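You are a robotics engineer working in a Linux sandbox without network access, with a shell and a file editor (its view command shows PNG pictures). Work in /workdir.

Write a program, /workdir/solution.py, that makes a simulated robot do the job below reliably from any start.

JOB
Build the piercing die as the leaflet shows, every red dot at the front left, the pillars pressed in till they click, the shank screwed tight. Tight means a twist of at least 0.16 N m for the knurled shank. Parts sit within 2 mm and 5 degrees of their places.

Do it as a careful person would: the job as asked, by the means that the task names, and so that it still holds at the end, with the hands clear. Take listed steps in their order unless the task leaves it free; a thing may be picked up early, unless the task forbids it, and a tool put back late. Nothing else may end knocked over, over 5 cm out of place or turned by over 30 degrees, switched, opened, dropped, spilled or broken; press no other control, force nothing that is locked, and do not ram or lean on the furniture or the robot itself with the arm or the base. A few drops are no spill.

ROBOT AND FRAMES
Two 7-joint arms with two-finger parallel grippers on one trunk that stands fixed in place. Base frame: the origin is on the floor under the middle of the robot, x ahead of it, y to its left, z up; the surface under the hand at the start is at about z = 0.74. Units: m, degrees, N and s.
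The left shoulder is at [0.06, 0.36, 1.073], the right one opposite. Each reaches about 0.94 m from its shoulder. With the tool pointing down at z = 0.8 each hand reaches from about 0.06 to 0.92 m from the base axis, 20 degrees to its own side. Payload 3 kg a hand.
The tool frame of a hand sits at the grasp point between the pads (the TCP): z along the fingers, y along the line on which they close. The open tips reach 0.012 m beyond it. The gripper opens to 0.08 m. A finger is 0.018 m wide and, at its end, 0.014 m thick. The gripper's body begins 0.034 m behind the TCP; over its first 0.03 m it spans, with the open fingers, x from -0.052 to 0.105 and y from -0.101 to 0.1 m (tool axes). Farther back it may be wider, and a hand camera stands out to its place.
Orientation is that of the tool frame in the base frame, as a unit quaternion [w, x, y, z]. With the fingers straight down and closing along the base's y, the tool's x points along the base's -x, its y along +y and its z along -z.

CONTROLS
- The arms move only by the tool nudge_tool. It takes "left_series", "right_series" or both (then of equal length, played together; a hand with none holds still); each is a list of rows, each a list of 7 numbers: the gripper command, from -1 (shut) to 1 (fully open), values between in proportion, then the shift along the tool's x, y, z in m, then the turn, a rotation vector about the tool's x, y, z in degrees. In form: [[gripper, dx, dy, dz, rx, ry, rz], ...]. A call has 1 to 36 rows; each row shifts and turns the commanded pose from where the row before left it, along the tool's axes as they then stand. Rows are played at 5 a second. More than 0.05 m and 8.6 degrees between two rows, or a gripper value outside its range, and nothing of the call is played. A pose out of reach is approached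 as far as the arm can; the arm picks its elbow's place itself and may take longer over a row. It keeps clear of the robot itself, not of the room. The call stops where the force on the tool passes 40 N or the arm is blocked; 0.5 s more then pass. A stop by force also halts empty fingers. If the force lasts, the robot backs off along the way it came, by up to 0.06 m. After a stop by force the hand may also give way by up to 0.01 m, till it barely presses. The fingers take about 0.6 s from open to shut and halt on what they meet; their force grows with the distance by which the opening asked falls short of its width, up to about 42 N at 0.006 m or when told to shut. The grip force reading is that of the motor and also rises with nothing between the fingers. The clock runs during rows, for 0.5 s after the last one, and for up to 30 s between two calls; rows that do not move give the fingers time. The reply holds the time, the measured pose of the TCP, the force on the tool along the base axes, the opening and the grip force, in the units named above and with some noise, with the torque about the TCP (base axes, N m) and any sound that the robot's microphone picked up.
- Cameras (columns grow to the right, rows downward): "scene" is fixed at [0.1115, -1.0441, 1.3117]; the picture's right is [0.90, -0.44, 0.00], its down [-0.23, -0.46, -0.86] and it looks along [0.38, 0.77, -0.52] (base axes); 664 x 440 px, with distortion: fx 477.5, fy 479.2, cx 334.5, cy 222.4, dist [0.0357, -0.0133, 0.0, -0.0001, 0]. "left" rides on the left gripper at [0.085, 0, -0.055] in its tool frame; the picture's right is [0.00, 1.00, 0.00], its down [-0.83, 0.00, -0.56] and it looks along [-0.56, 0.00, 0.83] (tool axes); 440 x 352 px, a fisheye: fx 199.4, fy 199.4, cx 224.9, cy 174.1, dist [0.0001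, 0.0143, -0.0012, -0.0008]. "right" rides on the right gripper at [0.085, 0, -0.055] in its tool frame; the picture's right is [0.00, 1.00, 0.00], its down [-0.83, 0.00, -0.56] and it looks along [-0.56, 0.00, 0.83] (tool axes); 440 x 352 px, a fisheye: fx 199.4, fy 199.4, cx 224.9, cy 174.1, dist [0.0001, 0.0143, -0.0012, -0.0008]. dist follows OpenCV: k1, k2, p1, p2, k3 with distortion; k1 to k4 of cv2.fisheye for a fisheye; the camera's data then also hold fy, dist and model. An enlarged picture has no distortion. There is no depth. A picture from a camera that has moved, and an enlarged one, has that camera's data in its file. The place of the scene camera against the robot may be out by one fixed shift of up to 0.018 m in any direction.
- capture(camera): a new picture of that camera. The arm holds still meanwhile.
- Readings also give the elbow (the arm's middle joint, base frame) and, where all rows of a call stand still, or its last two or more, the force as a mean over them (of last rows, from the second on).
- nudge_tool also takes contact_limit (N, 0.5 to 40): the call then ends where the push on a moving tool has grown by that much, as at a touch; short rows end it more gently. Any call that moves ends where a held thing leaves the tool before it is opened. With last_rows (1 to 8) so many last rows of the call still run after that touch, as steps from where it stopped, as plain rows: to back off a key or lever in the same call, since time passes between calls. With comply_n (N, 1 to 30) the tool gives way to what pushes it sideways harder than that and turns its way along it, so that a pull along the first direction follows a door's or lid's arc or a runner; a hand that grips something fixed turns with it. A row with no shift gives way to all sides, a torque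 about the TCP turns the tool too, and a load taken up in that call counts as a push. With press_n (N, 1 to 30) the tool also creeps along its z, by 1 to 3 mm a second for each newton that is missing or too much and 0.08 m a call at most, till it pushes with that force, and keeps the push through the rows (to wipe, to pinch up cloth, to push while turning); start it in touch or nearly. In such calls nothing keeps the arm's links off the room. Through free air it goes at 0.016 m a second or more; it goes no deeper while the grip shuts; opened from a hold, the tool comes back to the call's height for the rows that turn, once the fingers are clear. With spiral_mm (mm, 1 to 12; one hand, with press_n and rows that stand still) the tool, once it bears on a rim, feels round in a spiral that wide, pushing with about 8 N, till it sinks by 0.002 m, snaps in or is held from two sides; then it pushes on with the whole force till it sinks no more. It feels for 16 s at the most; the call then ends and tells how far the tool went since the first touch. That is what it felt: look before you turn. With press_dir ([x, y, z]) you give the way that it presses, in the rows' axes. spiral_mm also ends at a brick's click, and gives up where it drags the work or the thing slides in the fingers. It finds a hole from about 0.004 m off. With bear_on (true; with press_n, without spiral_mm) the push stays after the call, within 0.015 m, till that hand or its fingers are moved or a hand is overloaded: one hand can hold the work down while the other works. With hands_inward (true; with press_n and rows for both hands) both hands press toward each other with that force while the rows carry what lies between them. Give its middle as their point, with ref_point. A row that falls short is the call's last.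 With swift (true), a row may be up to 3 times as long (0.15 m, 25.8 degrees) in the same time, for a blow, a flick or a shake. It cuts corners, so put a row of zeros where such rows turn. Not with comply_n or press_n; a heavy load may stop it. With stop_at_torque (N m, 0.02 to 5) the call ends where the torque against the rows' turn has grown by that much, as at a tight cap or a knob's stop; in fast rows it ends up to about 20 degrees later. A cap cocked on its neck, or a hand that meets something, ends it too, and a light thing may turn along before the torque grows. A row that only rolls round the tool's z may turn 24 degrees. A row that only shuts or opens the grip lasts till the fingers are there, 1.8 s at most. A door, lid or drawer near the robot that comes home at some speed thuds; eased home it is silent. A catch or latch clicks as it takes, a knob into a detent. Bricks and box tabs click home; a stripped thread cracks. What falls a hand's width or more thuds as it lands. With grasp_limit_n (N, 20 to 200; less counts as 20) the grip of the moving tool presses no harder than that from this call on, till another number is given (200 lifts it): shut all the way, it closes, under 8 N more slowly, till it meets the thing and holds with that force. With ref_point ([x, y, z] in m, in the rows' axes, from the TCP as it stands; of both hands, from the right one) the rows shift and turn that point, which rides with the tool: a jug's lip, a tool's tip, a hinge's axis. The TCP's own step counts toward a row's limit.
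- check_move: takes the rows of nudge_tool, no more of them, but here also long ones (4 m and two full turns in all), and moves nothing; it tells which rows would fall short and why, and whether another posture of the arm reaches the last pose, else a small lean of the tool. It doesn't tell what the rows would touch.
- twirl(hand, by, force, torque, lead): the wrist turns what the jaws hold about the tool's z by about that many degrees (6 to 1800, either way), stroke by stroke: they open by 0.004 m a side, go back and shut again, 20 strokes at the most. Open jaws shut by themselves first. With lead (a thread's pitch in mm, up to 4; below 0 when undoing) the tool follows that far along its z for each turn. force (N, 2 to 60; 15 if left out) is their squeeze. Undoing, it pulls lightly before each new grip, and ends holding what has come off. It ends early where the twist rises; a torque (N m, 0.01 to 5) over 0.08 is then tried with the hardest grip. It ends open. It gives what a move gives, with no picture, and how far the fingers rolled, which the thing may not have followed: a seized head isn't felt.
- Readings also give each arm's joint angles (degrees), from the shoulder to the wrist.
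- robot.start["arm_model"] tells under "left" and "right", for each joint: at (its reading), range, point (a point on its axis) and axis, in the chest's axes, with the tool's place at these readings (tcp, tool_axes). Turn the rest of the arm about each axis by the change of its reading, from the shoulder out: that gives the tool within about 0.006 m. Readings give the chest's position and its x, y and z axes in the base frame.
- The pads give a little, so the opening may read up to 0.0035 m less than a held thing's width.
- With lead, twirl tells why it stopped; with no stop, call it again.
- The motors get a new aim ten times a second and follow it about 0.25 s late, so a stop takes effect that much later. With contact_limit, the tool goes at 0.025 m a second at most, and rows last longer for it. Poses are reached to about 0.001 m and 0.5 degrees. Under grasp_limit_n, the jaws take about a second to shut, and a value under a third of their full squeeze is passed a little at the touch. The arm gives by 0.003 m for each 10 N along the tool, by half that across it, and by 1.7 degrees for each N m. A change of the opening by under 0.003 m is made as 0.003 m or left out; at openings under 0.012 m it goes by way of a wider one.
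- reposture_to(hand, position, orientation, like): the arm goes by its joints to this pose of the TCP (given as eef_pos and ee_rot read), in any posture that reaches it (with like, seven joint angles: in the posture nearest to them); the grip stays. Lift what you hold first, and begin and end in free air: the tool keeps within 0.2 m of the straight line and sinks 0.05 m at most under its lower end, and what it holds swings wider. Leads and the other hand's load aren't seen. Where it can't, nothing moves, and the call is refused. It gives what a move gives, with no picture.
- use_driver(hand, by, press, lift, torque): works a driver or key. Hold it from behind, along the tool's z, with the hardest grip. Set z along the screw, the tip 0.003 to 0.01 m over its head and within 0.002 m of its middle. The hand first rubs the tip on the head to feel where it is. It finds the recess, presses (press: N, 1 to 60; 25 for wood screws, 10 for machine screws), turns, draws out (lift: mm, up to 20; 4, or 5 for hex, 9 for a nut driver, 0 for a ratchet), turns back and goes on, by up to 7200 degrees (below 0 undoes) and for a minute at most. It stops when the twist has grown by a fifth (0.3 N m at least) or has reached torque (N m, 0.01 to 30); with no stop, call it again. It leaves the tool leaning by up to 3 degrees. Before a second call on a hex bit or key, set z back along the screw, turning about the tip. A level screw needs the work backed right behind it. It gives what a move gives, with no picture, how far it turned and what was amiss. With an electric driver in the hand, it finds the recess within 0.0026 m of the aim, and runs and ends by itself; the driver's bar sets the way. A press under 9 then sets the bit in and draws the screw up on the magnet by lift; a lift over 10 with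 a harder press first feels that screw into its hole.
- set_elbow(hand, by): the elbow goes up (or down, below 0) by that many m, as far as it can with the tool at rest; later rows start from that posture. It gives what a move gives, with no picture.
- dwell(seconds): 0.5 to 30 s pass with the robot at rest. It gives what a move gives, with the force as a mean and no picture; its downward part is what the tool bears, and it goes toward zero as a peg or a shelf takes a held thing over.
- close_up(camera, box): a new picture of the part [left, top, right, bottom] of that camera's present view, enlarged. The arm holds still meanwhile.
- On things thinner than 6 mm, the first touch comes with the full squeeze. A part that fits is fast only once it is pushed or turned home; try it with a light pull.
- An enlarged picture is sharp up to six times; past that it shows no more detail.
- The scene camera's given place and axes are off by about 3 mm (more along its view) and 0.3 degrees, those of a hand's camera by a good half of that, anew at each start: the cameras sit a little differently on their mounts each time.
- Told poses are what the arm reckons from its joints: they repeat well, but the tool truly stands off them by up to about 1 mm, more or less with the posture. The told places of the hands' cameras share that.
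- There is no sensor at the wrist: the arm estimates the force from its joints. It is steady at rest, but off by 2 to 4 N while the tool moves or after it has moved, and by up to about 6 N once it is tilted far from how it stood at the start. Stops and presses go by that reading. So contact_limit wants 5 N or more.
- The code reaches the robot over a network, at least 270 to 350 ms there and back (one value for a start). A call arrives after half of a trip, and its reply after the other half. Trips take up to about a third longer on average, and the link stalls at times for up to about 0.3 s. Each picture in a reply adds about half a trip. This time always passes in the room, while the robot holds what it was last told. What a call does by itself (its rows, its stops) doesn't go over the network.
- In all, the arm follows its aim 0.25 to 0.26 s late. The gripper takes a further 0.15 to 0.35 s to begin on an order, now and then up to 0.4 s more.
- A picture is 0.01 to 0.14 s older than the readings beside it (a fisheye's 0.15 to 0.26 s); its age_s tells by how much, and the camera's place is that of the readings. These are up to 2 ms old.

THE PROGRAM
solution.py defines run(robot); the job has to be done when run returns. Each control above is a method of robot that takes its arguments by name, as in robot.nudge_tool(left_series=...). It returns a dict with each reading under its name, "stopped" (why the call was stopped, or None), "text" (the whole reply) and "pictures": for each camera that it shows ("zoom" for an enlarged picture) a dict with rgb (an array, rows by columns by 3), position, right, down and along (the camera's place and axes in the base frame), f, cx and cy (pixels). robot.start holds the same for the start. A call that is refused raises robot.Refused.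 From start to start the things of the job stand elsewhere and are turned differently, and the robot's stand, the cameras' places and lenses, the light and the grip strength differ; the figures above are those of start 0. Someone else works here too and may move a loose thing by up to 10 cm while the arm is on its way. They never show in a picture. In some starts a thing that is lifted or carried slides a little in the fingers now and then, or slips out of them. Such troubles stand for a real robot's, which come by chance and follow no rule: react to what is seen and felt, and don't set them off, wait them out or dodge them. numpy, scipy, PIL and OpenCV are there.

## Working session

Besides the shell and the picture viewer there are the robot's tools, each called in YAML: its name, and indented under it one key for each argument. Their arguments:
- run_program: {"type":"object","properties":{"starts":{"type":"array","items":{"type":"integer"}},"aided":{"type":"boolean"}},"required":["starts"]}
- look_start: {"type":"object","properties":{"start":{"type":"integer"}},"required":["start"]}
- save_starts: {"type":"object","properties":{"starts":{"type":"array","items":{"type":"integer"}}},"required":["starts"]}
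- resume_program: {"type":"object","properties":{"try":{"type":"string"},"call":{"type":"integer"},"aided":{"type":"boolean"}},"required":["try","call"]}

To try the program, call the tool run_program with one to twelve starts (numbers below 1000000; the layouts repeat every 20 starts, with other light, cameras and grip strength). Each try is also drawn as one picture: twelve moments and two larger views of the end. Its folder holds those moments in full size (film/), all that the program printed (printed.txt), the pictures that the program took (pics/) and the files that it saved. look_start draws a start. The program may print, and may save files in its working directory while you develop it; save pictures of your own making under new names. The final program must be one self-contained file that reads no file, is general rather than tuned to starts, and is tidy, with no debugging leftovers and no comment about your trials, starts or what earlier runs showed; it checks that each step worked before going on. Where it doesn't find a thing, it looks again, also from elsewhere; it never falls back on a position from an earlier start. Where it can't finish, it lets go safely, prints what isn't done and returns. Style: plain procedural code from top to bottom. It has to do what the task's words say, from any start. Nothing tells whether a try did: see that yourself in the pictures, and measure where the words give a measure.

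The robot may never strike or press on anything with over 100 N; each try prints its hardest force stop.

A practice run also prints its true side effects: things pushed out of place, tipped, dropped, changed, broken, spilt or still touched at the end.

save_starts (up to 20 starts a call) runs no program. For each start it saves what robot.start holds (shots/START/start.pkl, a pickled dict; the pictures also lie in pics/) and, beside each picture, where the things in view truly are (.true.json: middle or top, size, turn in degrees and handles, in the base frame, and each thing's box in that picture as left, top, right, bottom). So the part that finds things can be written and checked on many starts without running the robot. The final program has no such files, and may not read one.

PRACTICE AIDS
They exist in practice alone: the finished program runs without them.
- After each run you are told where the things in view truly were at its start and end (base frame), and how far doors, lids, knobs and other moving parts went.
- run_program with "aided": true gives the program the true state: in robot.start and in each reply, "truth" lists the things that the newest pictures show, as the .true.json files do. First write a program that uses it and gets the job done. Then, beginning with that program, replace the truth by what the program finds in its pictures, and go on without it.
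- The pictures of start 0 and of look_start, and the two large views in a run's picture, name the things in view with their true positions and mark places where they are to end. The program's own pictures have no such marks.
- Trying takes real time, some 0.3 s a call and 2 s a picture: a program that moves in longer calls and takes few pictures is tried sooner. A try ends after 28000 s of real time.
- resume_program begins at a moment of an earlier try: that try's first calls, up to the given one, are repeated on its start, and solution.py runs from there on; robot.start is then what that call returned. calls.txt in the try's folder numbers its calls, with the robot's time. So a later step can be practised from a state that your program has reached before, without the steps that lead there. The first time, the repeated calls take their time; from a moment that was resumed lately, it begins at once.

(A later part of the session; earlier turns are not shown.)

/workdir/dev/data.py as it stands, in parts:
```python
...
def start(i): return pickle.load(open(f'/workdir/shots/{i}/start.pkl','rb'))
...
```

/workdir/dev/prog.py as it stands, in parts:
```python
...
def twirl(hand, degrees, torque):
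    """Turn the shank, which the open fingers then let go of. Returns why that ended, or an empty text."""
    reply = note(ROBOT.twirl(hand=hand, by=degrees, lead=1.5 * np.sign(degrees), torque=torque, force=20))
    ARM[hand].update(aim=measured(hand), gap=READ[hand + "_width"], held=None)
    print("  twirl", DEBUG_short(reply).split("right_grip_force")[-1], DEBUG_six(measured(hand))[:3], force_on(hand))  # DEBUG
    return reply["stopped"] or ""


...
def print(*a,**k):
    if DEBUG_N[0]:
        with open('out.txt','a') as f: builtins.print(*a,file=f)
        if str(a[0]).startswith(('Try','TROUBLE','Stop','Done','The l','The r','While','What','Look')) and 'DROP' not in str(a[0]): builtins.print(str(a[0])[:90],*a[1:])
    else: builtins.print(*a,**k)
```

```bash
cd /workdir/runs/050_start800; head -3 calls.txt; sed -n '685,725p' calls.txt | cut -c1-200; echo ...; sed -n '965,1002p' calls.txt | cut -c1-200; ls pics | wc -l; ls pics | tail -n 30
```

```text
1 1.5 s nudge_tool
2 3.0 s nudge_tool
3 8.3 s nudge_tool
685 1304.3 s close_up
686 1307.9 s nudge_tool
687 1308.3 s close_up
688 1311.4 s nudge_tool
689 1313.3 s nudge_tool
690 1313.7 s close_up
691 1315.8 s nudge_tool
692 1322.7 s nudge_tool
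693 1323.3 s close_up
694 1323.9 s close_up
695 1325.8 s nudge_tool
696 1326.2 s close_up
697 1326.8 s close_up
698 1328.7 s nudge_tool
699 1330.2 s nudge_tool
700 1331.7 s nudge_tool
701 1333.2 s nudge_tool
702 1334.6 s nudge_tool
703 1336.1 s nudge_tool
704 1337.6 s nudge_tool
705 1360.5 s twirl
706 1362.6 s nudge_tool
707 1363.0 s close_up
708 1365.3 s nudge_tool
709 1365.7 s close_up
710 1367.8 s nudge_tool
711 1369.5 s nudge_tool
712 1374.7 s nudge_tool
713 1375.1 s close_up
714 1377.8 s nudge_tool
715 1378.2 s close_up
716 1380.9 s nudge_tool
717 1381.3 s close_up
718 1383.6 s nudge_tool
719 1384.0 s close_up
720 1384.6 s close_up
721 1387.3 s nudge_tool
722 1387.7 s close_up
723 1390.3 s nudge_tool
724 1390.7 s close_up
725 1393.5 s nudge_tool
...
965 2078.4 s nudge_tool
966 2080.3 s nudge_tool
967 2080.7 s close_up
968 2082.8 s nudge_tool
969 2091.8 s nudge_tool
970 2094.2 s nudge_tool
971 2094.7 s close_up
972 2098.4 s reposture_to
973 2100.6 s nudge_tool
974 2104.4 s nudge_tool
975 2106.4 s nudge_tool
976 2108.3 s nudge_tool
977 2110.8 s nudge_tool
978 2116.2 s nudge_tool
979 2116.6 s close_up
980 2122.6 s nudge_tool
981 2123.0 s close_up
982 2123.6 s close_up
983 2125.5 s nudge_tool
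984 2125.9 s close_up
985 2126.5 s close_up
986 2128.4 s nudge_tool
987 2129.9 s nudge_tool
988 2131.4 s nudge_tool
989 2132.9 s nudge_tool
990 2134.4 s nudge_tool
991 2135.9 s nudge_tool
992 2137.3 s nudge_tool
993 2203.9 s twirl
994 2243.6 s twirl
995 2245.8 s nudge_tool
996 2246.2 s close_up
997 2248.4 s nudge_tool
998 2248.8 s close_up
999 2257.3 s nudge_tool
1000 2258.8 s nudge_tool
740
970_zoom.json
970_zoom.png
972_zoom.json
972_zoom.png
973_zoom.json
973_zoom.png
975_zoom.json
975_zoom.png
976_zoom.json
976_zoom.png
978_zoom.json
978_zoom.png
979_zoom.json
979_zoom.png
981_zoom.json
981_zoom.png
983_zoom.json
983_zoom.png
986_zoom.json
986_zoom.png
988_zoom.json
988_zoom.png
990_zoom.json
990_zoom.png
992_zoom.json
992_zoom.png
995_zoom.json
995_zoom.png
997_zoom.json
997_zoom.png
```

```bash
cd /workdir/dev; sed -n '/^def sight_die/,$p' s8b.py
```

```text
def sight_die(hand, pictures):
    """Find the die in this hand's pictures: where it stood at first, or else near that, as it may have been pushed."""
    rated = []
    for slacks in ((1,), (3, 1), (7, 3, 1)):
        if all(score < 0.35 for score, _ in rated):
            move_die(ARM[hand]["shoe"])
            scores = [fit_die(pictures, slack) for slack in slacks]
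            rated.append((scores[-1], known("lower shoe")[0]["pose"]))
    score, pose = max(rated, key=lambda entry: entry[0])
    move_die(pose)
    print("  die", round(score, 2), DEBUG_six(inv(ARM[hand]["shoe"]) @ pose), len(rated))  # DEBUG
    DEBUG_mark("die", known("lower shoe")[0])  # DEBUG
    if score < 0.2:
        raise Trouble("the die does not show clearly")


def height_over(hand, seat):
    return apply(inv(seat), ARM[hand]["held"]["pose"][:3, 3])[2]


def lower_into(hand, seat, goal, entry):
    """Lower the held part step by step to the goal height over its seat, giving way to what pushes it aside."""
    arm = ARM[hand]
    height, stalls = entry + 1.5 * MM, 0
    move(hand, lifted(seat, height) @ inv(arm["grip"]), step=0.003)
    calm = force_on(hand)
    while height > goal and stalls < 8:
        push = force_on(hand) - calm
        print("   in", round(height / MM, 1), push.round(1), DEBUG_six(inv(seat) @ arm["held"]["pose"])[:3].round(1))  # DEBUG
        if norm(push[:2]) > 1.8:
            seat = shift(*(0.15 * MM * push[:2])) @ seat
        stalls = stalls + 1 if push[2] > 2.5 else 0
        if push[2] < 2.5 + 2 * max(stalls - 1, 0):
            height = max(height - (1.2 * MM if height > entry - 6 * MM or stalls else 6 * MM), goal)
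        move(hand, lifted(seat, height) @ inv(arm["grip"]), step=0.003, trust=0)
    print("   end", round(height / MM, 1), (force_on(hand) - calm).round(1), DEBUG_six(inv(seat) @ arm["held"]["pose"])[:3].round(1))  # DEBUG
    return height_over(hand, seat) < max(goal, 0) + 2.5 * MM


def press_home(hand):
    """Press the held pillar down till it clicks."""
    arm = ARM[hand]
    down = (-arm["aim"][2, :3]).tolist()
    if "snap" not in arm["heard"]:
        move(hand, arm["aim"], rest=10, press_n=30, press_dir=down)
    for step in (1 * MM, 3 * MM, 6 * MM):
        if "snap" not in arm["heard"]:
            move(hand, lifted(arm["aim"], -24 * MM), step=step)
    return "snap" in arm["heard"]


def twirl(hand, degrees, torque):
    """Turn the shank, which the open fingers then let go of. Returns why that ended, or an empty text."""
    reply = note(ROBOT.twirl(hand=hand, by=degrees, lead=1.5 * np.sign(degrees), torque=torque, force=20))
    ARM[hand].update(aim=measured(hand), gap=READ[hand + "_width"], held=None)
    print("  twirl", DEBUG_short(reply).split("right_grip_force")[-1], DEBUG_six(measured(hand))[:3], force_on(hand))  # DEBUG
    return reply["stopped"] or ""


def screw_tight(hand):
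    """Turn the shank in till the twist is well over what is asked. Returns whether it got there."""
    for _ in range(4):
        stopped = twirl(hand, 1080, 0.25)
        if stopped:
            return "torque asked" in stopped
    return False


def insert(hand, step, seat, fall):
    """Bring the held part to its seat in the die and let go of it."""
    arm = ARM[hand]
    thing, spin, entry = arm["held"], inv(seat_of(step)) @ seat, (step[4] - step[3]) * MM
    print("put", step, hand, round(yaw_of(seat @ inv(arm["grip"]))), fall, READ["time"], len(DEBUG_LOG))  # DEBUG
    move_die(arm["shoe"])
    travel(hand, lifted(seat_of(step) @ spin @ inv(arm["grip"]), entry + 22 * MM))
    pictures = []
    for height in (6 * MM, None):
        check_hold(hand)
        pictures.append(photo(hand, around(lifted(seat_of(step), entry)[:3, 3], 0.05 if thing["round"] else 0.12)))
        sight_die(hand, pictures)
        if height:
            move(hand, lifted(seat_of(step) @ spin @ inv(arm["grip"]), entry + height), step=0.01)
    seat = seat_of(step) @ spin
    DEBUG_state("seat")  # DEBUG
    arm["heard"] = ""
    went = lower_into(hand, seat, 6 * MM if thing["kind"] == "shank" else fall or -1.5 * MM, entry)
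    if not went and height_over(hand, seat) > entry - 5 * MM:
        move(hand, lifted(seat, entry + 8 * MM) @ inv(arm["grip"]), step=0.003)
        arm["misses"] += 1
        raise Trouble(f"the {thing['kind']} did not go in")
    if thing["kind"] == "pillar":
        thing["fast"] = press_home(hand)
        print("  click", thing["fast"], DEBUG_six(inv(seat) @ thing["pose"])[:3])  # DEBUG
    if thing["kind"] == "shank":
        DEBUG_state("screw")  # DEBUG
        thing["fast"] = screw_tight(hand)
    else:
        let_go(hand)


def height_seen(hand, thing, seat, entry):
    """Rise from the part and see how far over its seat it stands. None if it does not show there."""
    pictures, thing["pose"] = [], seat
    for rise in (0.03, 0.05):
        move(hand, lifted(ARM[hand]["aim"], rise), step=rise / 3)
        pictures.append(snapshot(hand, thing, 10 * MM))
        ARM[hand]["gap"] = max(ARM[hand]["gap"], min(thing["width"] + 10 * MM, 0.08))
    poses = np.array([lifted(seat, z) for z in np.arange(-6 * MM, entry + 4 * MM, 0.5 * MM)])
    best_pose(thing, pictures, poses, 1 * MM)
    rated = []
    for thing["pose"] in (thing["pose"], seat):
        rated.append((fit([thing], pictures, [1, 1, 3, 0, 0, 0 if thing["round"] else 1]), thing["pose"]))
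    score, thing["pose"] = max(rated, key=lambda entry: entry[0])
    print("  after", thing["kind"], round(score, 2), DEBUG_six(inv(seat) @ thing["pose"])[:3])  # DEBUG
    DEBUG_mark("after", thing)  # DEBUG
    return thing["pose"][2, 3] - seat[2, 3] if score > 0.22 else None


def tamp(hand, thing, seat):
    """Push the part down with the finger tips. Returns how far over its seat it then stands."""
    arm = ARM[hand]
    tip = np.array([9 * np.clip(-10 * arm["aim"][2, 0], -1, 1), 0, 12]) * MM
    top = apply(seat, [0, 0, thing["solids"][:, 3].max()])
    goals = [shift(*(top + x * MM * seat[:3, 0] - apply(arm["aim"], tip))) @ arm["aim"]
             for x in ((0,) if thing["round"] else (0, 22, -22))]
    goal = max(goals, key=lambda goal: clearance(apply(goal, hand_skin(0)), [thing], 2 * MM))
    set_gap(hand, 0.0)
    move(hand, lifted(goal, max(thing["pose"][2, 3] - seat[2, 3], 0) + 10 * MM), step=0.01, contact_limit=10)
    move(hand, lifted(goal, -8 * MM), step=0.002, contact_limit=12)
    height = apply(measured(hand), tip)[2] - top[2]
    if thing["kind"] == "pillar" and abs(height) < 4 * MM:
        thing["fast"] = press_home(hand)
    print("  tamp", round(height / MM, 1), thing.get("fast"))  # DEBUG
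    move(hand, lifted(arm["aim"], 0.03), step=0.01)
    return height


def screw_on(hand, thing, seat, entry):
    """Take hold of the shank where it stands in the boss and turn it on. Returns how far over its seat it ends."""
    arm = ARM[hand]
    arm["gap"] = thing["width"] + 16 * MM
    goal = tool_pose(top_of(thing) - 16 * MM * UP, yaw_of(arm["aim"]))
    if not move(hand, lifted(goal, 0.04)) and not move(hand, goal, step=0.005, contact_limit=9):
        if thing.get("fast"):
            twirl(hand, -540, 1.0)
        thing["fast"] = screw_tight(hand)
    return height_seen(hand, thing, seat, entry)


def put(hand, step, seat, fall):
    """Fit the held part, then see, and if in doubt feel, that it is home."""
    thing, entry, slipped = ARM[hand]["held"], (step[4] - step[3]) * MM, False
    spin, thing["fast"] = inv(seat_of(step)) @ seat, False
    try:
        insert(hand, step, seat, fall)
    except Trouble:
        if ARM[hand]["held"] or norm(thing["pose"][:2, 3] - seat[:2, 3]) > 0.02:
            raise
        slipped = True
        regain(thing)
    thing["state"], seat = "fitted", seat_of(step) @ spin
    height = height_seen(hand, thing, seat, entry)
    on_pillar = thing["kind"] in ("collar", "spring")
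    for felt in (False, True, True):
        fast = thing["fast"] or thing["kind"] not in ("pillar", "shank")
        if height is None or height < (-10 if on_pillar else -4) * MM:
            thing.update(pose=seat, seat=seat)
            lose(thing)
            raise Trouble(f"the {thing['kind']} is not in its place")
        is_down = height < 7 * MM if on_pillar else abs(height) < 2.2 * MM and (felt or not slipped)
        if fast and is_down:
            thing["pose"] = seat
            return
        if not on_pillar:
            height = screw_on(hand, thing, seat, entry) if thing["kind"] == "shank" else tamp(hand, thing, seat)
    thing.update(state="loose", pose=lifted(seat, height or 0))
    raise Trouble(f"the {thing['kind']} did not go home")


def set_down(hand, seat):
    """Put the held part on the bench in this pose."""
    arm = ARM[hand]
    thing = arm["held"]
    print("set down", thing["kind"], DEBUG_six(seat), READ["time"])  # DEBUG
    travel(hand, lifted(seat @ inv(arm["grip"]), 0.03))
    check_hold(hand)
    move(hand, lifted(seat, -2 * MM) @ inv(arm["grip"]), step=0.003, contact_limit=7)
    let_go(hand)
    thing.update(state="loose", pose=seat)
    if thing["edgewise"]:
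        move(hand, arm["aim"] @ shift(z=-0.03), step=0.005)
        lose(thing)
    move(hand, lifted(arm["aim"], 0.04), step=0.015)
```

```bash
cd /workdir/runs/050_start800; awk '$1>=725 && $1<=966 {printf "%s:%s:%s ", $1,$2,substr($4,1,3)}' calls.txt; echo; ls pics/*.png | tr '\n' ' ' | sed 's/pics\///g; s/_zoom.png//g'; python3 - <<'P'
from PIL import Image
import glob
ims=[Image.open(f).crop((230,40,500,300)).resize((540,520)) for f in ['film/08_1247s.png','film/09_1544s.png','film/10_1916s.png','film/11_2259s.png']]
print(Image.open('film/09_1544s.png').size)
W=Image.new('RGB',(1080,1040))
for i,m in enumerate(ims): W.paste(m,((i%2)*540,(i//2)*520))
W.save('/tmp/a.png')
P
```

```text
725:1393.5:nud 726:1393.9:clo 727:1406.7:nud 728:1407.1:clo 729:1407.7:clo 730:1411.0:nud 731:1411.4:clo 732:1411.9:clo 733:1414.8:nud 734:1415.2:clo 735:1415.7:clo 736:1419.0:nud 737:1419.4:clo 738:1420.0:clo 739:1422.2:nud 740:1422.6:clo 741:1425.3:nud 742:1425.7:clo 743:1428.4:nud 744:1428.8:clo 745:1441.9:nud 746:1442.2:clo 747:1445.0:nud 748:1445.4:clo 749:1448.2:nud 750:1448.6:clo 751:1462.3:nud 752:1462.8:clo 753:1465.5:nud 754:1465.9:clo 755:1468.6:nud 756:1469.0:clo 757:1482.2:nud 758:1482.5:clo 759:1485.2:nud 760:1485.6:clo 761:1488.2:nud 762:1488.7:clo 763:1502.7:nud 764:1503.0:clo 765:1505.5:nud 766:1506.0:clo 767:1508.7:nud 768:1509.1:clo 769:1522.2:nud 770:1522.6:clo 771:1525.3:nud 772:1525.8:clo 773:1528.5:nud 774:1528.9:clo 775:1543.8:nud 776:1544.2:clo 777:1546.9:nud 778:1547.3:clo 779:1550.2:nud 780:1550.5:clo 781:1567.7:nud 782:1573.0:nud 783:1573.4:clo 784:1574.0:clo 785:1579.6:nud 786:1583.3:nud 787:1583.7:clo 788:1584.3:clo 789:1588.2:nud 790:1592.4:nud 791:1592.8:clo 792:1593.3:clo 793:1596.3:nud 794:1596.6:clo 795:1597.2:clo 796:1602.7:nud 797:1605.1:nud 798:1605.6:clo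 799:1606.2:clo 800:1609.3:nud 801:1609.6:clo 802:1610.3:clo 803:1613.3:nud 804:1613.7:clo 805:1614.3:clo 806:1617.2:nud 807:1617.6:clo 808:1618.2:clo 809:1622.9:nud 810:1629.3:nud 811:1629.7:clo 812:1630.2:clo 813:1633.1:nud 814:1633.5:clo 815:1634.0:clo 816:1637.0:nud 817:1637.3:clo 818:1638.0:clo 819:1640.8:nud 820:1641.2:clo 821:1641.8:clo 822:1644.7:nud 823:1645.1:clo 824:1645.6:clo 825:1650.6:nud 826:1651.0:clo 827:1653.7:nud 828:1654.0:clo 829:1656.8:nud 830:1657.2:clo 831:1670.4:nud 832:1670.9:clo 833:1673.5:nud 834:1674.0:clo 835:1676.7:nud 836:1677.2:clo 837:1686.1:nud 838:1686.5:clo 839:1689.2:nud 840:1689.7:clo 841:1694.0:nud 842:1699.4:nud 843:1699.8:clo 844:1713.5:nud 845:1713.8:clo 846:1716.6:nud 847:1717.0:clo 848:1719.7:nud 849:1720.1:clo 850:1733.4:nud 851:1733.8:clo 852:1736.5:nud 853:1736.9:clo 854:1739.6:nud 855:1740.1:clo 856:1756.8:nud 857:1760.5:nud 858:1761.0:clo 859:1763.7:nud 860:1764.1:clo 861:1766.7:nud 862:1767.1:clo 863:1782.7:nud 864:1787.0:nud 865:1787.4:clo 866:1790.1:nud 867:1790.5:clo 868:1794.8:nud 869:1800.2:nud 870:1800.5:clo 871:1817.9:nud 872:1822.2:nud 873:1822.6:clo 874:1823.3:clo 875:1827.8:nud 876:1830.9:nud 877:1831.3:clo 878:1831.8:clo 879:1834.9:nud 880:1835.3:clo 881:1835.9:clo 882:1840.8:nud 883:1847.0:nud 884:1847.4:clo 885:1848.0:clo 886:1854.4:nud 887:1856.5:nud 888:1856.9:clo 889:1857.6:clo 890:1860.7:nud 891:1861.0:clo 892:1861.6:clo 893:1864.5:nud 894:1864.9:clo 895:1865.5:clo 896:1869.4:nud 897:1875.0:nud 898:1875.4:clo 899:1876.1:clo 900:1882.0:nud 901:1887.6:nud 902:1888.0:clo 903:1888.5:clo 904:1891.5:nud 905:1891.9:clo 906:1892.5:clo 907:1895.4:nud 908:1895.8:clo 909:1896.4:clo 910:1899.3:nud 911:1899.7:clo 912:1900.3:clo 913:1903.0:nud 914:1903.5:clo 915:1904.0:clo 916:1909.4:nud 917:1909.8:clo 918:1912.5:nud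 919:1912.8:clo 920:1915.6:nud 921:1916.0:clo 922:1928.5:nud 923:1928.9:clo 924:1931.6:nud 925:1932.1:clo 926:1934.9:nud 927:1935.2:clo 928:1946.7:nud 929:1951.1:nud 930:1951.5:clo 931:1954.2:nud 932:1954.5:clo 933:1958.9:nud 934:1964.3:nud 935:1964.7:clo 936:1978.5:nud 937:1978.8:clo 938:1981.5:nud 939:1981.9:clo 940:1984.6:nud 941:1985.0:clo 942:1998.3:nud 943:1998.8:clo 944:2001.4:nud 945:2001.9:clo 946:2004.6:nud 947:2004.9:clo 948:2019.3:nud 949:2019.7:clo 950:2022.4:nud 951:2022.8:clo 952:2025.5:nud 953:2025.9:clo 954:2039.2:nud 955:2039.6:clo 956:2042.3:nud 957:2042.7:clo 958:2047.0:nud 959:2052.4:nud 960:2052.8:clo 961:2071.1:nud 962:2071.5:clo 963:2075.1:nud 964:2075.5:clo 965:2078.4:nud 966:2080.3:nud 
000_left.png 000_right.png 000_scene.png 006 007 012 013 015 016 019 020 023 024 028 029 032 033 035 036 039 040 042 043 046 047 050 051 053 054 057 058 063 066 069 071 074 077 081 084 086 089 091 094 097 098 1000 1002 1004 1006 1008 100 1010 1012 1015 1017 1019 1021 1023 1026 1028 1030 1033 1037 1045 1047 1048 104 1050 1052 1064 1066 107 108 110 111 129 131 133 134 137 140 144 145 147 148 161 163 165 166 169 172 176 177 179 180 194 196 201 202 204 208 211 212 214 215 227 229 231 232 235 238 241 242 244 245 257 259 264 265 267 270 274 275 277 278 289 291 294 295 297 300 303 304 306 307 326 329 332 333 335 338 342 343 345 346 364 366 368 370 373 377 378 380 381 401 403 405 406 408 411 415 416 418 419 441 443 445 447 450 454 455 457 458 483 485 488 489 491 494 497 498 500 501 523 525 527 528 530 533 536 537 539 540 560 562 564 565 567 570 574 575 577 578 597 599 601 602 604 608 612 613 615 616 634 636 638 639 642 645 648 649 651 652 668 670 675 677 680 683 684 686 687 703 705 710 712 715 718 719 721 722 738 740 742 744 748 751 752 754 755 765 767 771 773 775 778 779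 781 783 785 787 788 790 791 793 794 796 797 799 801 803 805 807 809 812 814 816 818 820 822 824 826 828 830 832 834 837 839 841 844 845 848 849 852 853 855 856 859 860 862 863 865 866 868 869 873 874 876 877 879 880 882 883 885 886 888 890 892 894 896 898 900 902 905 907 910 912 914 916 918 921 923 925 928 930 933 937 938 941 942 944 945 948 949 952 953 955 956 958 959 962 963 966 967 969 970 972 973 975 976 978 979 981 983 986 988 990 992 995 997 (640, 400)
```

View /tmp/a.png

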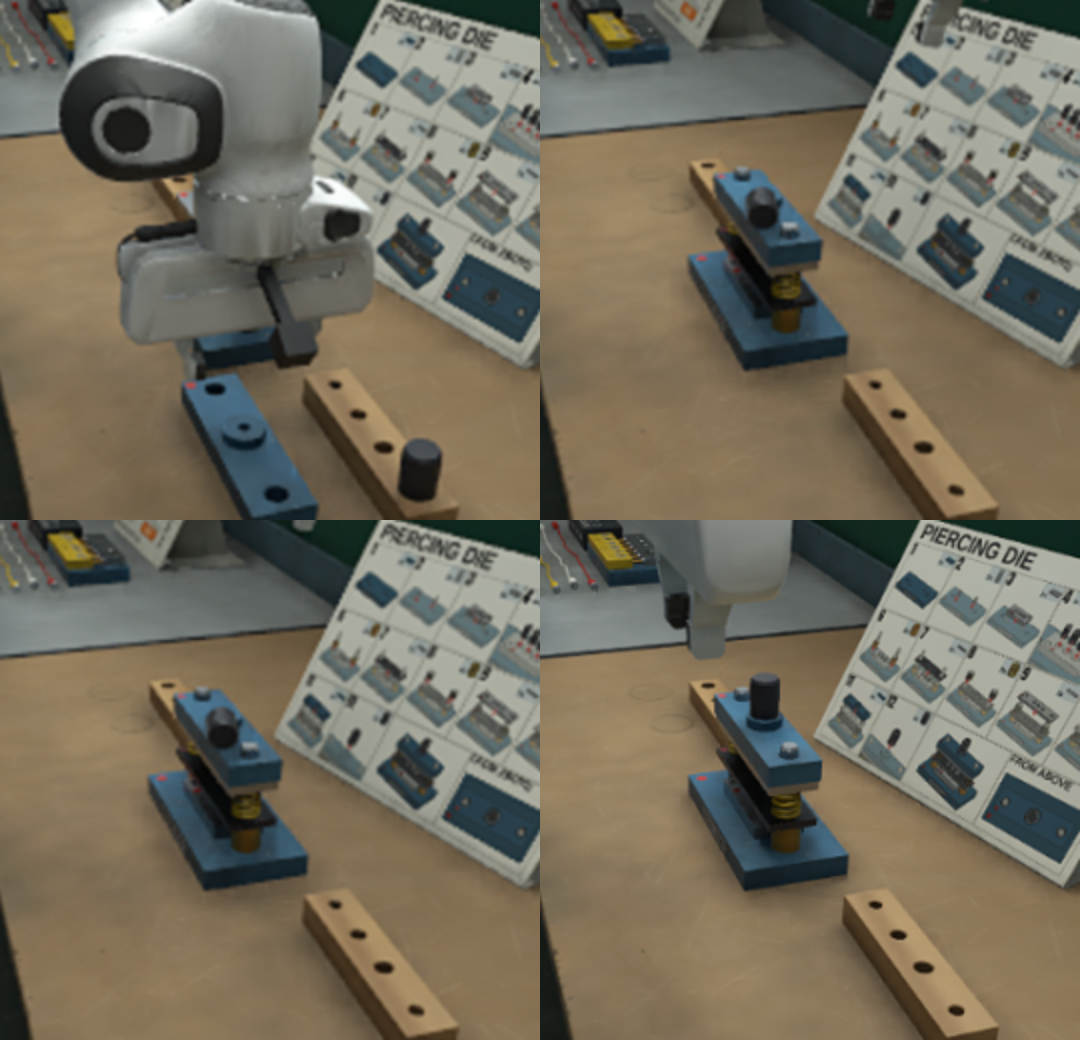

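```bash
cd /workdir/runs/050_start800; python3 - <<'P'
from PIL import Image
fs=['744','748','751','752','754','755','765','767','1047','1048','1064','1066']
W=Image.new('RGB',(4*400,3*330))
for i,f in enumerate(fs):
    m=Image.open(f'pics/{f}_zoom.png'); m.thumbnail((400,330)); W.paste(m,((i%4)*400,(i//4)*330))
W.save('/tmp/a.png')
P
cd /workdir; cat > solution.py <<'P'
def run(robot):
    print({k: v for k, v in robot.start.items() if k.startswith(("right_", "left_w", "time", "stopped"))})
    r = robot.close_up(camera="right", box=[150, 100, 300, 280])
    r = robot.close_up(camera="scene", box=[330, 60, 440, 170])
    r = robot.twirl(hand="right", by=1080, lead=1.5, torque=0.25, force=20)
    print(r["text"][:1500])
    r = robot.close_up(camera="right", box=[150, 100, 300, 280])
    r = robot.close_up(camera="scene", box=[330, 60, 440, 170])
P
```

```text
(no output)
```

View /tmp/a.png

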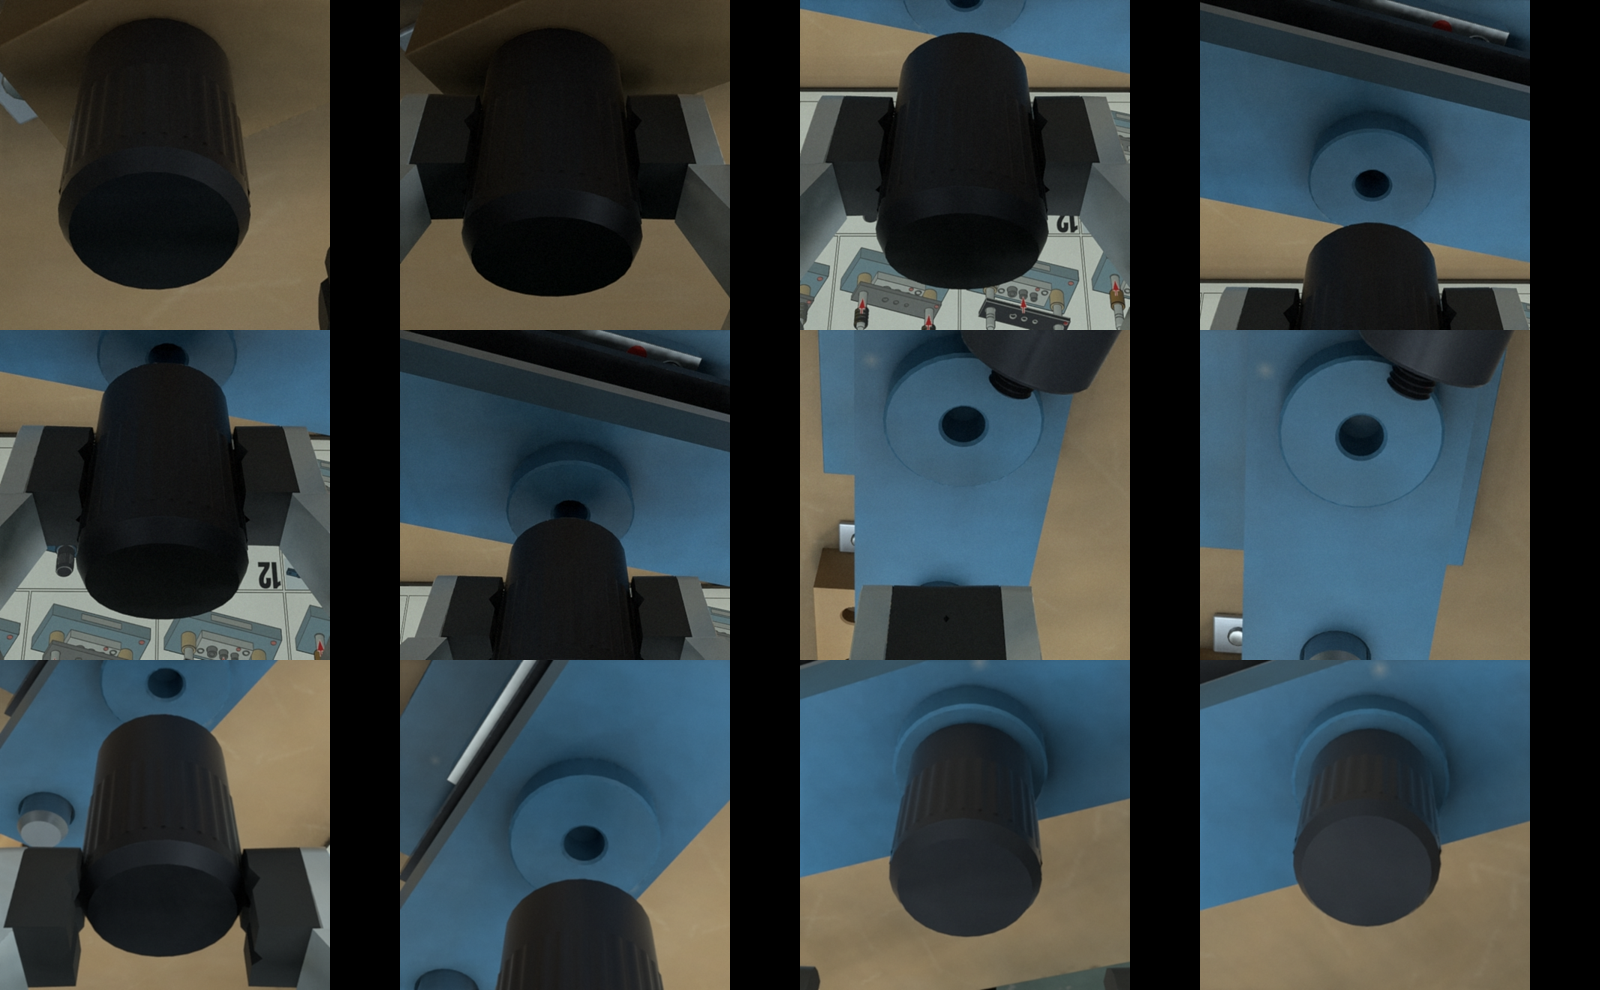

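resume_program:
  try: "050_start800"
  call: 704
  aided: true

```text
start 800: the program ran to its end; ended at 1406 s after 5 calls; force stops 1, the hardest at 43 N; side effects: none; picture: runs/051_start800/film.png
truly, at the start (base frame, m): dowel middle [0.565, 0.013, 0.775], turned -90.0 degrees; stop collar middle [0.423, 0.256, 0.755], turned 135.0 degrees; pillar spring middle [0.63, -0.478, 0.756], turned -127.0 degrees; dowel middle [0.565, -0.033, 0.775], turned -90.0 degrees; stop collar middle [0.392, -0.059, 0.755], turned 1.0 degrees; pillar spring middle [0.43, -0.678, 0.756], turned 24.0 degrees; small die button middle [0.387, -0.338, 0.753], turned -46.0 degrees; small punch middle [0.598, -0.693, 0.768], turned -162.0 degrees; medium die button middle [0.342, -0.349, 0.753], turned 123.0 degrees; medium punch middle [0.518, -0.39, 0.768], turned 0.0 degrees; large die button middle [0.321, -0.561, 0.753], turned -2.0 degrees; large punch middle [0.322, -0.263, 0.768], turned -40.0 degrees; die block middle [0.376, -0.146, 0.748], turned -164.0 degrees; stripper plate middle [0.377, 0.057, 0.744], turned 139.0 degrees; punch plate middle [0.385, -0.495, 0.745], turned -85.0 degrees; upper die shoe middle [0.462, -0.488, 0.756], turned -90.0 degrees
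truly, at the end (base frame, m): dowel middle [0.536, -0.286, 0.766], turned -14.0 degrees; stop collar middle [0.525, -0.163, 0.779], turned 105.0 degrees; pillar spring middle [0.525, -0.164, 0.818], turned -80.0 degrees; dowel middle [0.51, -0.196, 0.766], turned -104.0 degrees; stop collar middle [0.525, -0.316, 0.779], turned -45.0 degrees; pillar spring middle [0.524, -0.315, 0.818], turned 70.0 degrees; small die button middle [0.524, -0.216, 0.777], turned -75.0 degrees; medium punch middle [0.525, -0.24, 0.825], turned 0.0 degrees; large punch middle [0.525, -0.265, 0.825], turned -28.0 degrees; die block middle [0.524, -0.24, 0.772], turned -90.0 degrees; stripper plate middle [0.525, -0.24, 0.798], turned -90.0 degrees; punch plate middle [0.525, -0.24, 0.839], turned -90.0 degrees; upper die shoe middle [0.525, -0.24, 0.86], turned -90.0 degrees; guide pillar middle [0.525, -0.164, 0.811], turned -105.0 degrees; guide pillar middle [0.525, -0.316, 0.811], turned -135.0 degrees; knurled shank middle [0.525, -0.24, 0.894], turned 35.0 degrees
{'stopped': None, 'time': 1337.6, 'left_width': 0.0291, 'right_eef_pos': [0.5243, -0.2399, 0.9064], 'right_ee_rot': [-0.003, -0.134, 0.991, -0.002], 'right_force': [-1.1, 1.5, -4.2], 'right_mean force': [-0.78, 2.25, -3.81], 'right_torque': [-0.54, 0.0, 0.42], 'right_width': 0.0297, 'right_grip_force': 41.0, 'right_joint angles': [5.4, 4.3, 9.0, 140.8, -1.5, 35.3, 0.2], 'right_elbow': [0.163, -0.3371, 1.3821]}
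time: 1404.7
left_eef_pos: [0.3595, 0.5996, 1.1005]
left_ee_rot: [0.003, 0.001, 1.0, 0.002]
left_force: [-1.2, 0.5, -1.0]
left_mean force: [-1.12, 0.31, -1.24]
left_torque: [-0.15, 0.1, -0.06]
left_width: 0.0291
left_grip_force: 0.0
left_joint angles: [-39.8, -30.6, 1.1, 144.5, 0.6, 65.8, -39.3]
left_elbow: [-0.0081, 0.301, 1.387]
right_eef_pos: [0.5251, -0.2396, 0.9034]
right_ee_rot: [-0.003, 0.68, 0.733, 0.007]
right_force: [0.6, 1.2, -0.2]
right_mean force: [0.68, 1.2, -0.23]
right_torque: [-0.08, -0.02, 0.3]
right_width: 0.0456
right_grip_force: 0.1
right_joint angles: [11.7, 4.5, 2.6, 141.4, 0.9, 33.6, 99.3]
right_elbow: [0.164, -0.3351, 1.3821]
chest position: [-0.0002, 0.0001, 1.0731]
chest axes: [[1.0, 0.0, 0.0], [0.0, 1.0, 0.0], [0.0, 0.0, 1.0]]
stops so far: 1, the hardest at 43 N
fingers rolled: 1000.0
strokes: 7
```

```bash
cd /workdir; cat > solution.py <<'P'
import numpy as np
def run(robot):
    r = robot.twirl(hand="right", by=1080, lead=1.5 * np.sign(1080), torque=0.25, force=20)
    print({k: v for k, v in r.items() if k.startswith(("right_", "time", "stopped", "fingers", "strokes", "sound"))})
    print([t for t in r.get("truth", []) if "shank" in str(t)])
    r = robot.close_up(camera="right", box=[150, 100, 300, 280])
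    print([t for t in r.get("truth", []) if "shank" in str(t)])
P
for r in 047_start701 047_start709 048_start717 048_start702; do grep -A14 "^put ('shank'" runs/$r/out.txt | cut -c1-190; done; ls runs/051_start800/pics
```

```text
put ('shank', 0, 0, 125.5, 137) right 15 0.0 1958.6 356
  hold 0.68 [ 0.06  0.01 -0.08  0.03 -0.07 -0.  ] 0.0296
  die 0.55 [-0.48 -0.64  0.33  0.    0.   -0.12]
  hold 0.64 [-0.02 -0.02  0.05 -0.01  0.01 -0.  ] 0.0296
  die 0.56 [-0.41 -0.66  0.35  0.    0.   -0.14]
   in 13.0 [0. 0. 0.] [-0.1 -0.1 13. ]
   in 11.8 [-0.3  0.1  0.4] [-0.  -0.1 12. ]
   in 10.6 [ 1.   0.1 -0.4] [-0.  -0.1 10.5]
   in 9.4 [ 0.5 -0.7  0.6] [-0.2  0.2  9.7]
   in 8.2 [2.  0.  2.1] [-0.1 -0.2  7.9]
   in 7.0 [2.1 0.8 1.6] [-0.4  0.2  7.3]
   end 6.0 [-0.6 -1.3  0.4] [-0.2  0.1  5.8]
  twirl : 0.0 | fingers rolled: 1030.0 | strokes: 7 [ 574.79 -188.65  904.24] [0.  0.2 0.5]
  twirl : 0.0 | fingers rolled: 389.0 | strokes: 5 | stopped: the twist at the wrist rose to the torque asked for [ 574.49 -188.75  903.04] [1.8 1.  0.6]
  after shank 0.5 [ 0.1  -0.38 -0.61]
put ('shank', 0, 0, 125.5, 137) right 15 0.0 1514.1 218
  hold 0.65 [-0.04  0.02 -0.03 -0.02 -0.1   0.  ] 0.0296
  die 0.47 [-0.21 -0.52  0.76  0.    0.    0.05]
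  hold 0.62 [-0.02 -0.04  0.05 -0.   -0.   -0.  ] 0.0296
  die 0.5 [-0.17 -0.57  0.82  0.    0.    0.06]
   in 13.0 [0. 0. 0.] [ 0.4  0.3 12.7]
   in 11.8 [-0.7  1.2  0.8] [-0.3 -0.3 12.1]
   in 10.6 [-0.5  1.1  0.9] [-0.2 -0.4 11.1]
   in 9.4 [-1.5  1.6 -0.7] [-0.3 -0.6  9.2]
   in 8.2 [-0.8  0.2 -1.5] [-0.6  0.   8.5]
   in 7.0 [-1.2  0.7 -1.9] [-0.8  0.1  6.8]
   end 6.0 [-2.   1.1 -1.9] [-0.7  0.1  6.3]
  twirl : 0.0 | fingers rolled: 990.0 | strokes: 7 [ 474.77 -241.04  905.41] [1.1 2.5 1.2]
  twirl : 0.1 | fingers rolled: 425.0 | strokes: 5 | stopped: the twist at the wrist rose to the torque asked for [ 474.37 -241.04  903.41] [-0.3  2.3  0.2]
  after shank 0.46 [ 0.07 -0.73 -1.15]
put ('shank', 0, 0, 125.5, 137) right 30 0.0 1446.5 226
  hold 0.66 [ 0.05  0.07 -0.09 -0.1  -0.08  0.  ] 0.0298
  die 0.5 [ 0.18 -0.4   0.06  0.    0.    0.07] 1
  hold 0.6 [ 0.09  0.01 -0.04 -0.02  0.02 -0.  ] 0.0298
  die 0.52 [ 0.06 -0.34 -0.04  0.    0.    0.07] 1
   in 13.0 [0. 0. 0.] [-0.3 -0.2 12.7]
   in 11.8 [-0.6  0.   0. ] [-0.4 -0.1 12.3]
   in 10.6 [-1.5  0.9  1.1] [-0.3 -0.  10.4]
   in 9.4 [-0.9  0.4  1.5] [-0.2 -0.1  9.7]
   in 8.2 [-1.3  1.7  0.6] [-0.5  0.   8. ]
   in 7.0 [-1.3  2.   0.4] [ 0.1 -0.3  6.8]
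   end 6.0 [-1.9 -0.1 -0.8] [-0.2  0.   5.6]
  twirl : 0.0 | fingers rolled: 1000.0 | strokes: 7 [574.86 -89.06 902.23] [ 2.7  1.6 -1.7]
  twirl : 0.0 | fingers rolled: 415.0 | strokes: 5 | stopped: the twist at the wrist rose to the torque asked for [575.16 -89.06 900.83] [ 0.3  2.3 -0.9]
  after shank 0.44 [ 0.18 -0.28 -0.14]
put ('shank', 0, 0, 125.5, 137) right 15 0.0 1600.2 254
  hold 0.64 [ 0.01  0.03 -0.05  0.04 -0.06 -0.  ] 0.0296
  die 0.46 [ 0.05  0.3  -0.11  0.    0.   -0.11] 1
  hold 0.57 [ 0.05  0.01 -0.05  0.02 -0.02 -0.  ] 0.0296
  die 0.49 [ 0.06  0.17 -0.05  0.    0.   -0.14] 1
   in 13.0 [0. 0. 0.] [-0.5  0.1 13. ]
   in 11.8 [0.  0.2 0. ] [-0.4  0.1 11.7]
   in 10.6 [ 0.2  0.1 -0.1] [-0.4 -0.1 11. ]
   in 9.4 [ 0.3  0.  -0.1] [-0.4 -0.1  9.5]
   in 8.2 [ 0.1  0.3 -0.2] [-0.2 -0.1  8.5]
   in 7.0 [ 0.3  0.5 -0.3] [-0.1  0.1  7.3]
   end 6.0 [-0.7  0.9 -2.2] [-0.4  0.   5.7]
  twirl : 0.1 | fingers rolled: 1000.0 | strokes: 7 [ 575.03 -191.19  903.  ] [-0.5  0.2 -0.8]
  twirl : 0.2 | fingers rolled: 415.0 | strokes: 5 | stopped: the twist at the wrist rose to the torque asked for [ 574.43 -190.69  901.5 ] [-0.6 -0.5 -1.2]
  after shank 0.59 [-0.66  0.1  -0.41]
764_zoom.json
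764_zoom.png
765_zoom.json
765_zoom.png
768_zoom.json
768_zoom.png
769_zoom.json
769_zoom.png
```

resume_program:
  try: "050_start800"
  call: 704

```text
start 800: the program ran to its end; ended at 1404 s after 2 calls; force stops 0; side effects: none; picture: runs/052_start800/film.png
truly, at the start (base frame, m): dowel middle [0.565, 0.013, 0.775], turned -90.0 degrees; stop collar middle [0.423, 0.256, 0.755], turned 135.0 degrees; pillar spring middle [0.63, -0.478, 0.756], turned -127.0 degrees; dowel middle [0.565, -0.033, 0.775], turned -90.0 degrees; stop collar middle [0.392, -0.059, 0.755], turned 1.0 degrees; pillar spring middle [0.43, -0.678, 0.756], turned 24.0 degrees; small die button middle [0.387, -0.338, 0.753], turned -46.0 degrees; small punch middle [0.598, -0.693, 0.768], turned -162.0 degrees; medium die button middle [0.342, -0.349, 0.753], turned 123.0 degrees; medium punch middle [0.518, -0.39, 0.768], turned 0.0 degrees; large die button middle [0.321, -0.561, 0.753], turned -2.0 degrees; large punch middle [0.322, -0.263, 0.768], turned -40.0 degrees; die block middle [0.376, -0.146, 0.748], turned -164.0 degrees; stripper plate middle [0.377, 0.057, 0.744], turned 139.0 degrees; punch plate middle [0.385, -0.495, 0.745], turned -85.0 degrees; upper die shoe middle [0.462, -0.488, 0.756], turned -90.0 degrees
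truly, at the end (base frame, m): stop collar middle [0.525, -0.163, 0.779], turned 105.0 degrees; pillar spring middle [0.525, -0.164, 0.818], turned -80.0 degrees; stop collar middle [0.525, -0.316, 0.779], turned -45.0 degrees; pillar spring middle [0.524, -0.315, 0.818], turned 70.0 degrees; die block middle [0.524, -0.24, 0.772], turned -90.0 degrees; stripper plate middle [0.525, -0.24, 0.798], turned -90.0 degrees; punch plate middle [0.525, -0.24, 0.839], turned -90.0 degrees; upper die shoe middle [0.525, -0.24, 0.86], turned -90.0 degrees; guide pillar middle [0.525, -0.164, 0.811], turned -105.0 degrees; guide pillar middle [0.525, -0.316, 0.811], turned -135.0 degrees; knurled shank middle [0.525, -0.24, 0.894], turned 36.0 degrees; lower die shoe middle [0.525, -0.24, 0.752], turned -90.0 degrees; leaflet middle [0.811, -0.21, 0.873], turned -75.0 degrees
{'stopped': None, 'time': 1403.2, 'right_eef_pos': [0.5252, -0.2396, 0.9038], 'right_ee_rot': [-0.003, 0.68, 0.733, 0.006], 'right_force': [0.4, 0.7, 0.2], 'right_mean force': [0.4, 0.75, 0.14], 'right_torque': [-0.05, 0.01, 0.32], 'right_width': 0.0465, 'right_grip_force': 0.1, 'right_joint angles': [11.7, 4.5, 2.7, 141.3, 0.8, 33.9, 99.4], 'right_elbow': [0.164, -0.335, 1.3817], 'fingers rolled': 1000.0, 'strokes': 7}
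[]
[]
```

```bash
cd /workdir; cat > solution.py <<'P'
import numpy as np
def show(robot, r):
    z = robot.close_up(camera="scene", box=[330, 60, 440, 170])
    print(r["right_eef_pos"], r.get("right_mean force"), r["stopped"], [t.get("middle") for t in z.get("truth", []) if "shank" in str(t)], [t.get("middle") for t in z.get("truth", []) if "upper" in str(t)])
def run(robot):
    show(robot, robot.start)
    for _ in range(8):
        r = robot.nudge_tool(right_series=[[-1, 0, 0, 0.0005, 0, 0, 0]] + [[-1, 0, 0, 0, 0, 0, 0]] * 4)
        show(robot, r)
P
grep -h -B1 "^  twirl" runs/04[0-8]*/out.txt | grep "end" | cut -c1-80 | head -50; grep -h "^  twirl" runs/0[34]*/out.txt | grep -v "torque asked" | grep -i "stopped" | cut -c1-220 | head
```

```text
   end 6.0 [-0.9  0.3 -0.6] [ 0.3 -0.1  5.7]
   end 6.0 [-0.9  1.  -1.3] [-0.2  0.2  6. ]
   end 6.0 [ 0.5 -0.5  0.4] [ 0.6 -0.6  6.3]
   end 6.0 [ 0.7  1.4 -4.5] [ 0.4 -0.2  6. ]
   end 6.0 [-0.6 -0.6  0.5] [-0.3 -0.2  6.1]
   end 6.0 [-0.8  0.8  0.2] [-0.7  0.1  6.2]
   end 6.0 [-0.7  1.2  3.1] [-0.4 -0.3  6.8]
   end 6.0 [-0.1  1.4  2.7] [-0.2 -0.2  6.2]
   end 6.0 [-0.1 -1.1 -1.5] [0.6 0.2 6.3]
   end 6.0 [-0.2  1.2 -1.9] [0.1 0.1 5.3]
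   end 6.0 [-0.1 -0.4 -1.2] [ 0.3 -0.4  5.3]
   end 6.0 [ 0.4  1.  -2.1] [0.2 0.3 5.7]
   end 6.0 [ 0.2 -0.1  2. ] [-0.5 -0.2  5.9]
   end 6.0 [-0.6 -1.3  0.4] [-0.2  0.1  5.8]
   end 6.0 [-2.   1.1 -1.9] [-0.7  0.1  6.3]
   end 6.0 [-0.8 -0.4  1.8] [ 0.7 -0.2  6.8]
   end 6.0 [-0.7  0.9 -2.2] [-0.4  0.   5.7]
   end 6.0 [-1.9 -0.1 -0.8] [-0.2  0.   5.6]
```

resume_program:
  try: "050_start800"
  call: 704
  aided: true

```text
start 800: the program ran to its end; ended at 1358 s after 17 calls; force stops 0; side effects: pd shank is still touched; picture: runs/053_start800/film.png
truly, at the start (base frame, m): dowel middle [0.565, 0.013, 0.775], turned -90.0 degrees; stop collar middle [0.423, 0.256, 0.755], turned 135.0 degrees; pillar spring middle [0.63, -0.478, 0.756], turned -127.0 degrees; dowel middle [0.565, -0.033, 0.775], turned -90.0 degrees; stop collar middle [0.392, -0.059, 0.755], turned 1.0 degrees; pillar spring middle [0.43, -0.678, 0.756], turned 24.0 degrees; small die button middle [0.387, -0.338, 0.753], turned -46.0 degrees; small punch middle [0.598, -0.693, 0.768], turned -162.0 degrees; medium die button middle [0.342, -0.349, 0.753], turned 123.0 degrees; medium punch middle [0.518, -0.39, 0.768], turned 0.0 degrees; large die button middle [0.321, -0.561, 0.753], turned -2.0 degrees; large punch middle [0.322, -0.263, 0.768], turned -40.0 degrees; die block middle [0.376, -0.146, 0.748], turned -164.0 degrees; stripper plate middle [0.377, 0.057, 0.744], turned 139.0 degrees; punch plate middle [0.385, -0.495, 0.745], turned -85.0 degrees; upper die shoe middle [0.462, -0.488, 0.756], turned -90.0 degrees
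truly, at the end (base frame, m): stop collar middle [0.525, -0.163, 0.779], turned 105.0 degrees; pillar spring middle [0.524, -0.164, 0.818], turned -80.0 degrees; stop collar middle [0.525, -0.316, 0.779], turned -45.0 degrees; pillar spring middle [0.525, -0.315, 0.818], turned 70.0 degrees; die block middle [0.524, -0.24, 0.772], turned -90.0 degrees; stripper plate middle [0.525, -0.24, 0.798], turned -90.0 degrees; punch plate middle [0.525, -0.24, 0.839], turned -90.0 degrees; upper die shoe middle [0.525, -0.24, 0.86], turned -90.0 degrees; guide pillar middle [0.525, -0.164, 0.811], turned -105.0 degrees; guide pillar middle [0.525, -0.316, 0.811], turned -135.0 degrees; knurled shank middle [0.525, -0.24, 0.898], turned -44.0 degrees; lower die shoe middle [0.525, -0.24, 0.752], turned -90.0 degrees; leaflet middle [0.811, -0.21, 0.873], turned -75.0 degrees
[0.5243, -0.2399, 0.9064] [-0.78, 2.25, -3.81] None [None] [None]
[0.5243, -0.2399, 0.9064] [-0.74, 3.04, -3.86] None [None] [None]
[0.5243, -0.2399, 0.9064] [-0.8, 3.2, -0.95] None [None] [None]
[0.5243, -0.2399, 0.9064] [-0.51, 3.15, -0.62] None [None] [None]
[0.5244, -0.2399, 0.9063] [-0.96, 2.99, 1.96] None [None] [None]
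[0.5244, -0.2399, 0.9063] [-0.74, 3.0, 2.01] None [None] [None]
[0.5246, -0.2399, 0.9063] [-1.4, 2.85, 4.19] None [None] [None]
[0.5247, -0.2399, 0.9063] [-1.24, 2.82, 4.18] None [None] [None]
[0.5247, -0.2399, 0.9063] [-1.09, 2.86, 4.14] None [None] [None]
```

```bash
cd /workdir; cp final_050.py solution.py; cmp solution.py runs/050_start805/solution.py && echo same; python3 - <<'P'
from PIL import Image, ImageDraw
import glob
W=Image.new('RGB',(3*600,3*400))
for i,s in enumerate(range(801,810)):
    m=Image.open(f'runs/050_start{s}/film.png').crop((20,600,620,1000)); ImageDraw.Draw(m).text((5,5),str(s),fill='red'); W.paste(m,((i%3)*600,(i//3)*400))
W.save('/tmp/a.png')
P
for s in 0 1 2 3 4 5 6 7 8 9; do echo 80$s $(grep twirl runs/050_start80$s/calls.txt | tr '\n' ' '); done
```

```text
same
800 705 1360.5 s twirl 993 2203.9 s twirl 994 2243.6 s twirl
801 743 1530.2 s twirl 744 1580.0 s twirl
802 715 1375.1 s twirl 716 1425.2 s twirl
803 729 1471.3 s twirl 730 1520.3 s twirl
804 695 1386.7 s twirl 696 1436.0 s twirl
805 781 1634.1 s twirl 782 1691.8 s twirl
806 729 1432.8 s twirl 730 1481.0 s twirl
807 736 1511.4 s twirl 737 1559.8 s twirl
808 737 1582.1 s twirl 738 1631.3 s twirl
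809 708 1405.8 s twirl 709 1455.1 s twirl
```

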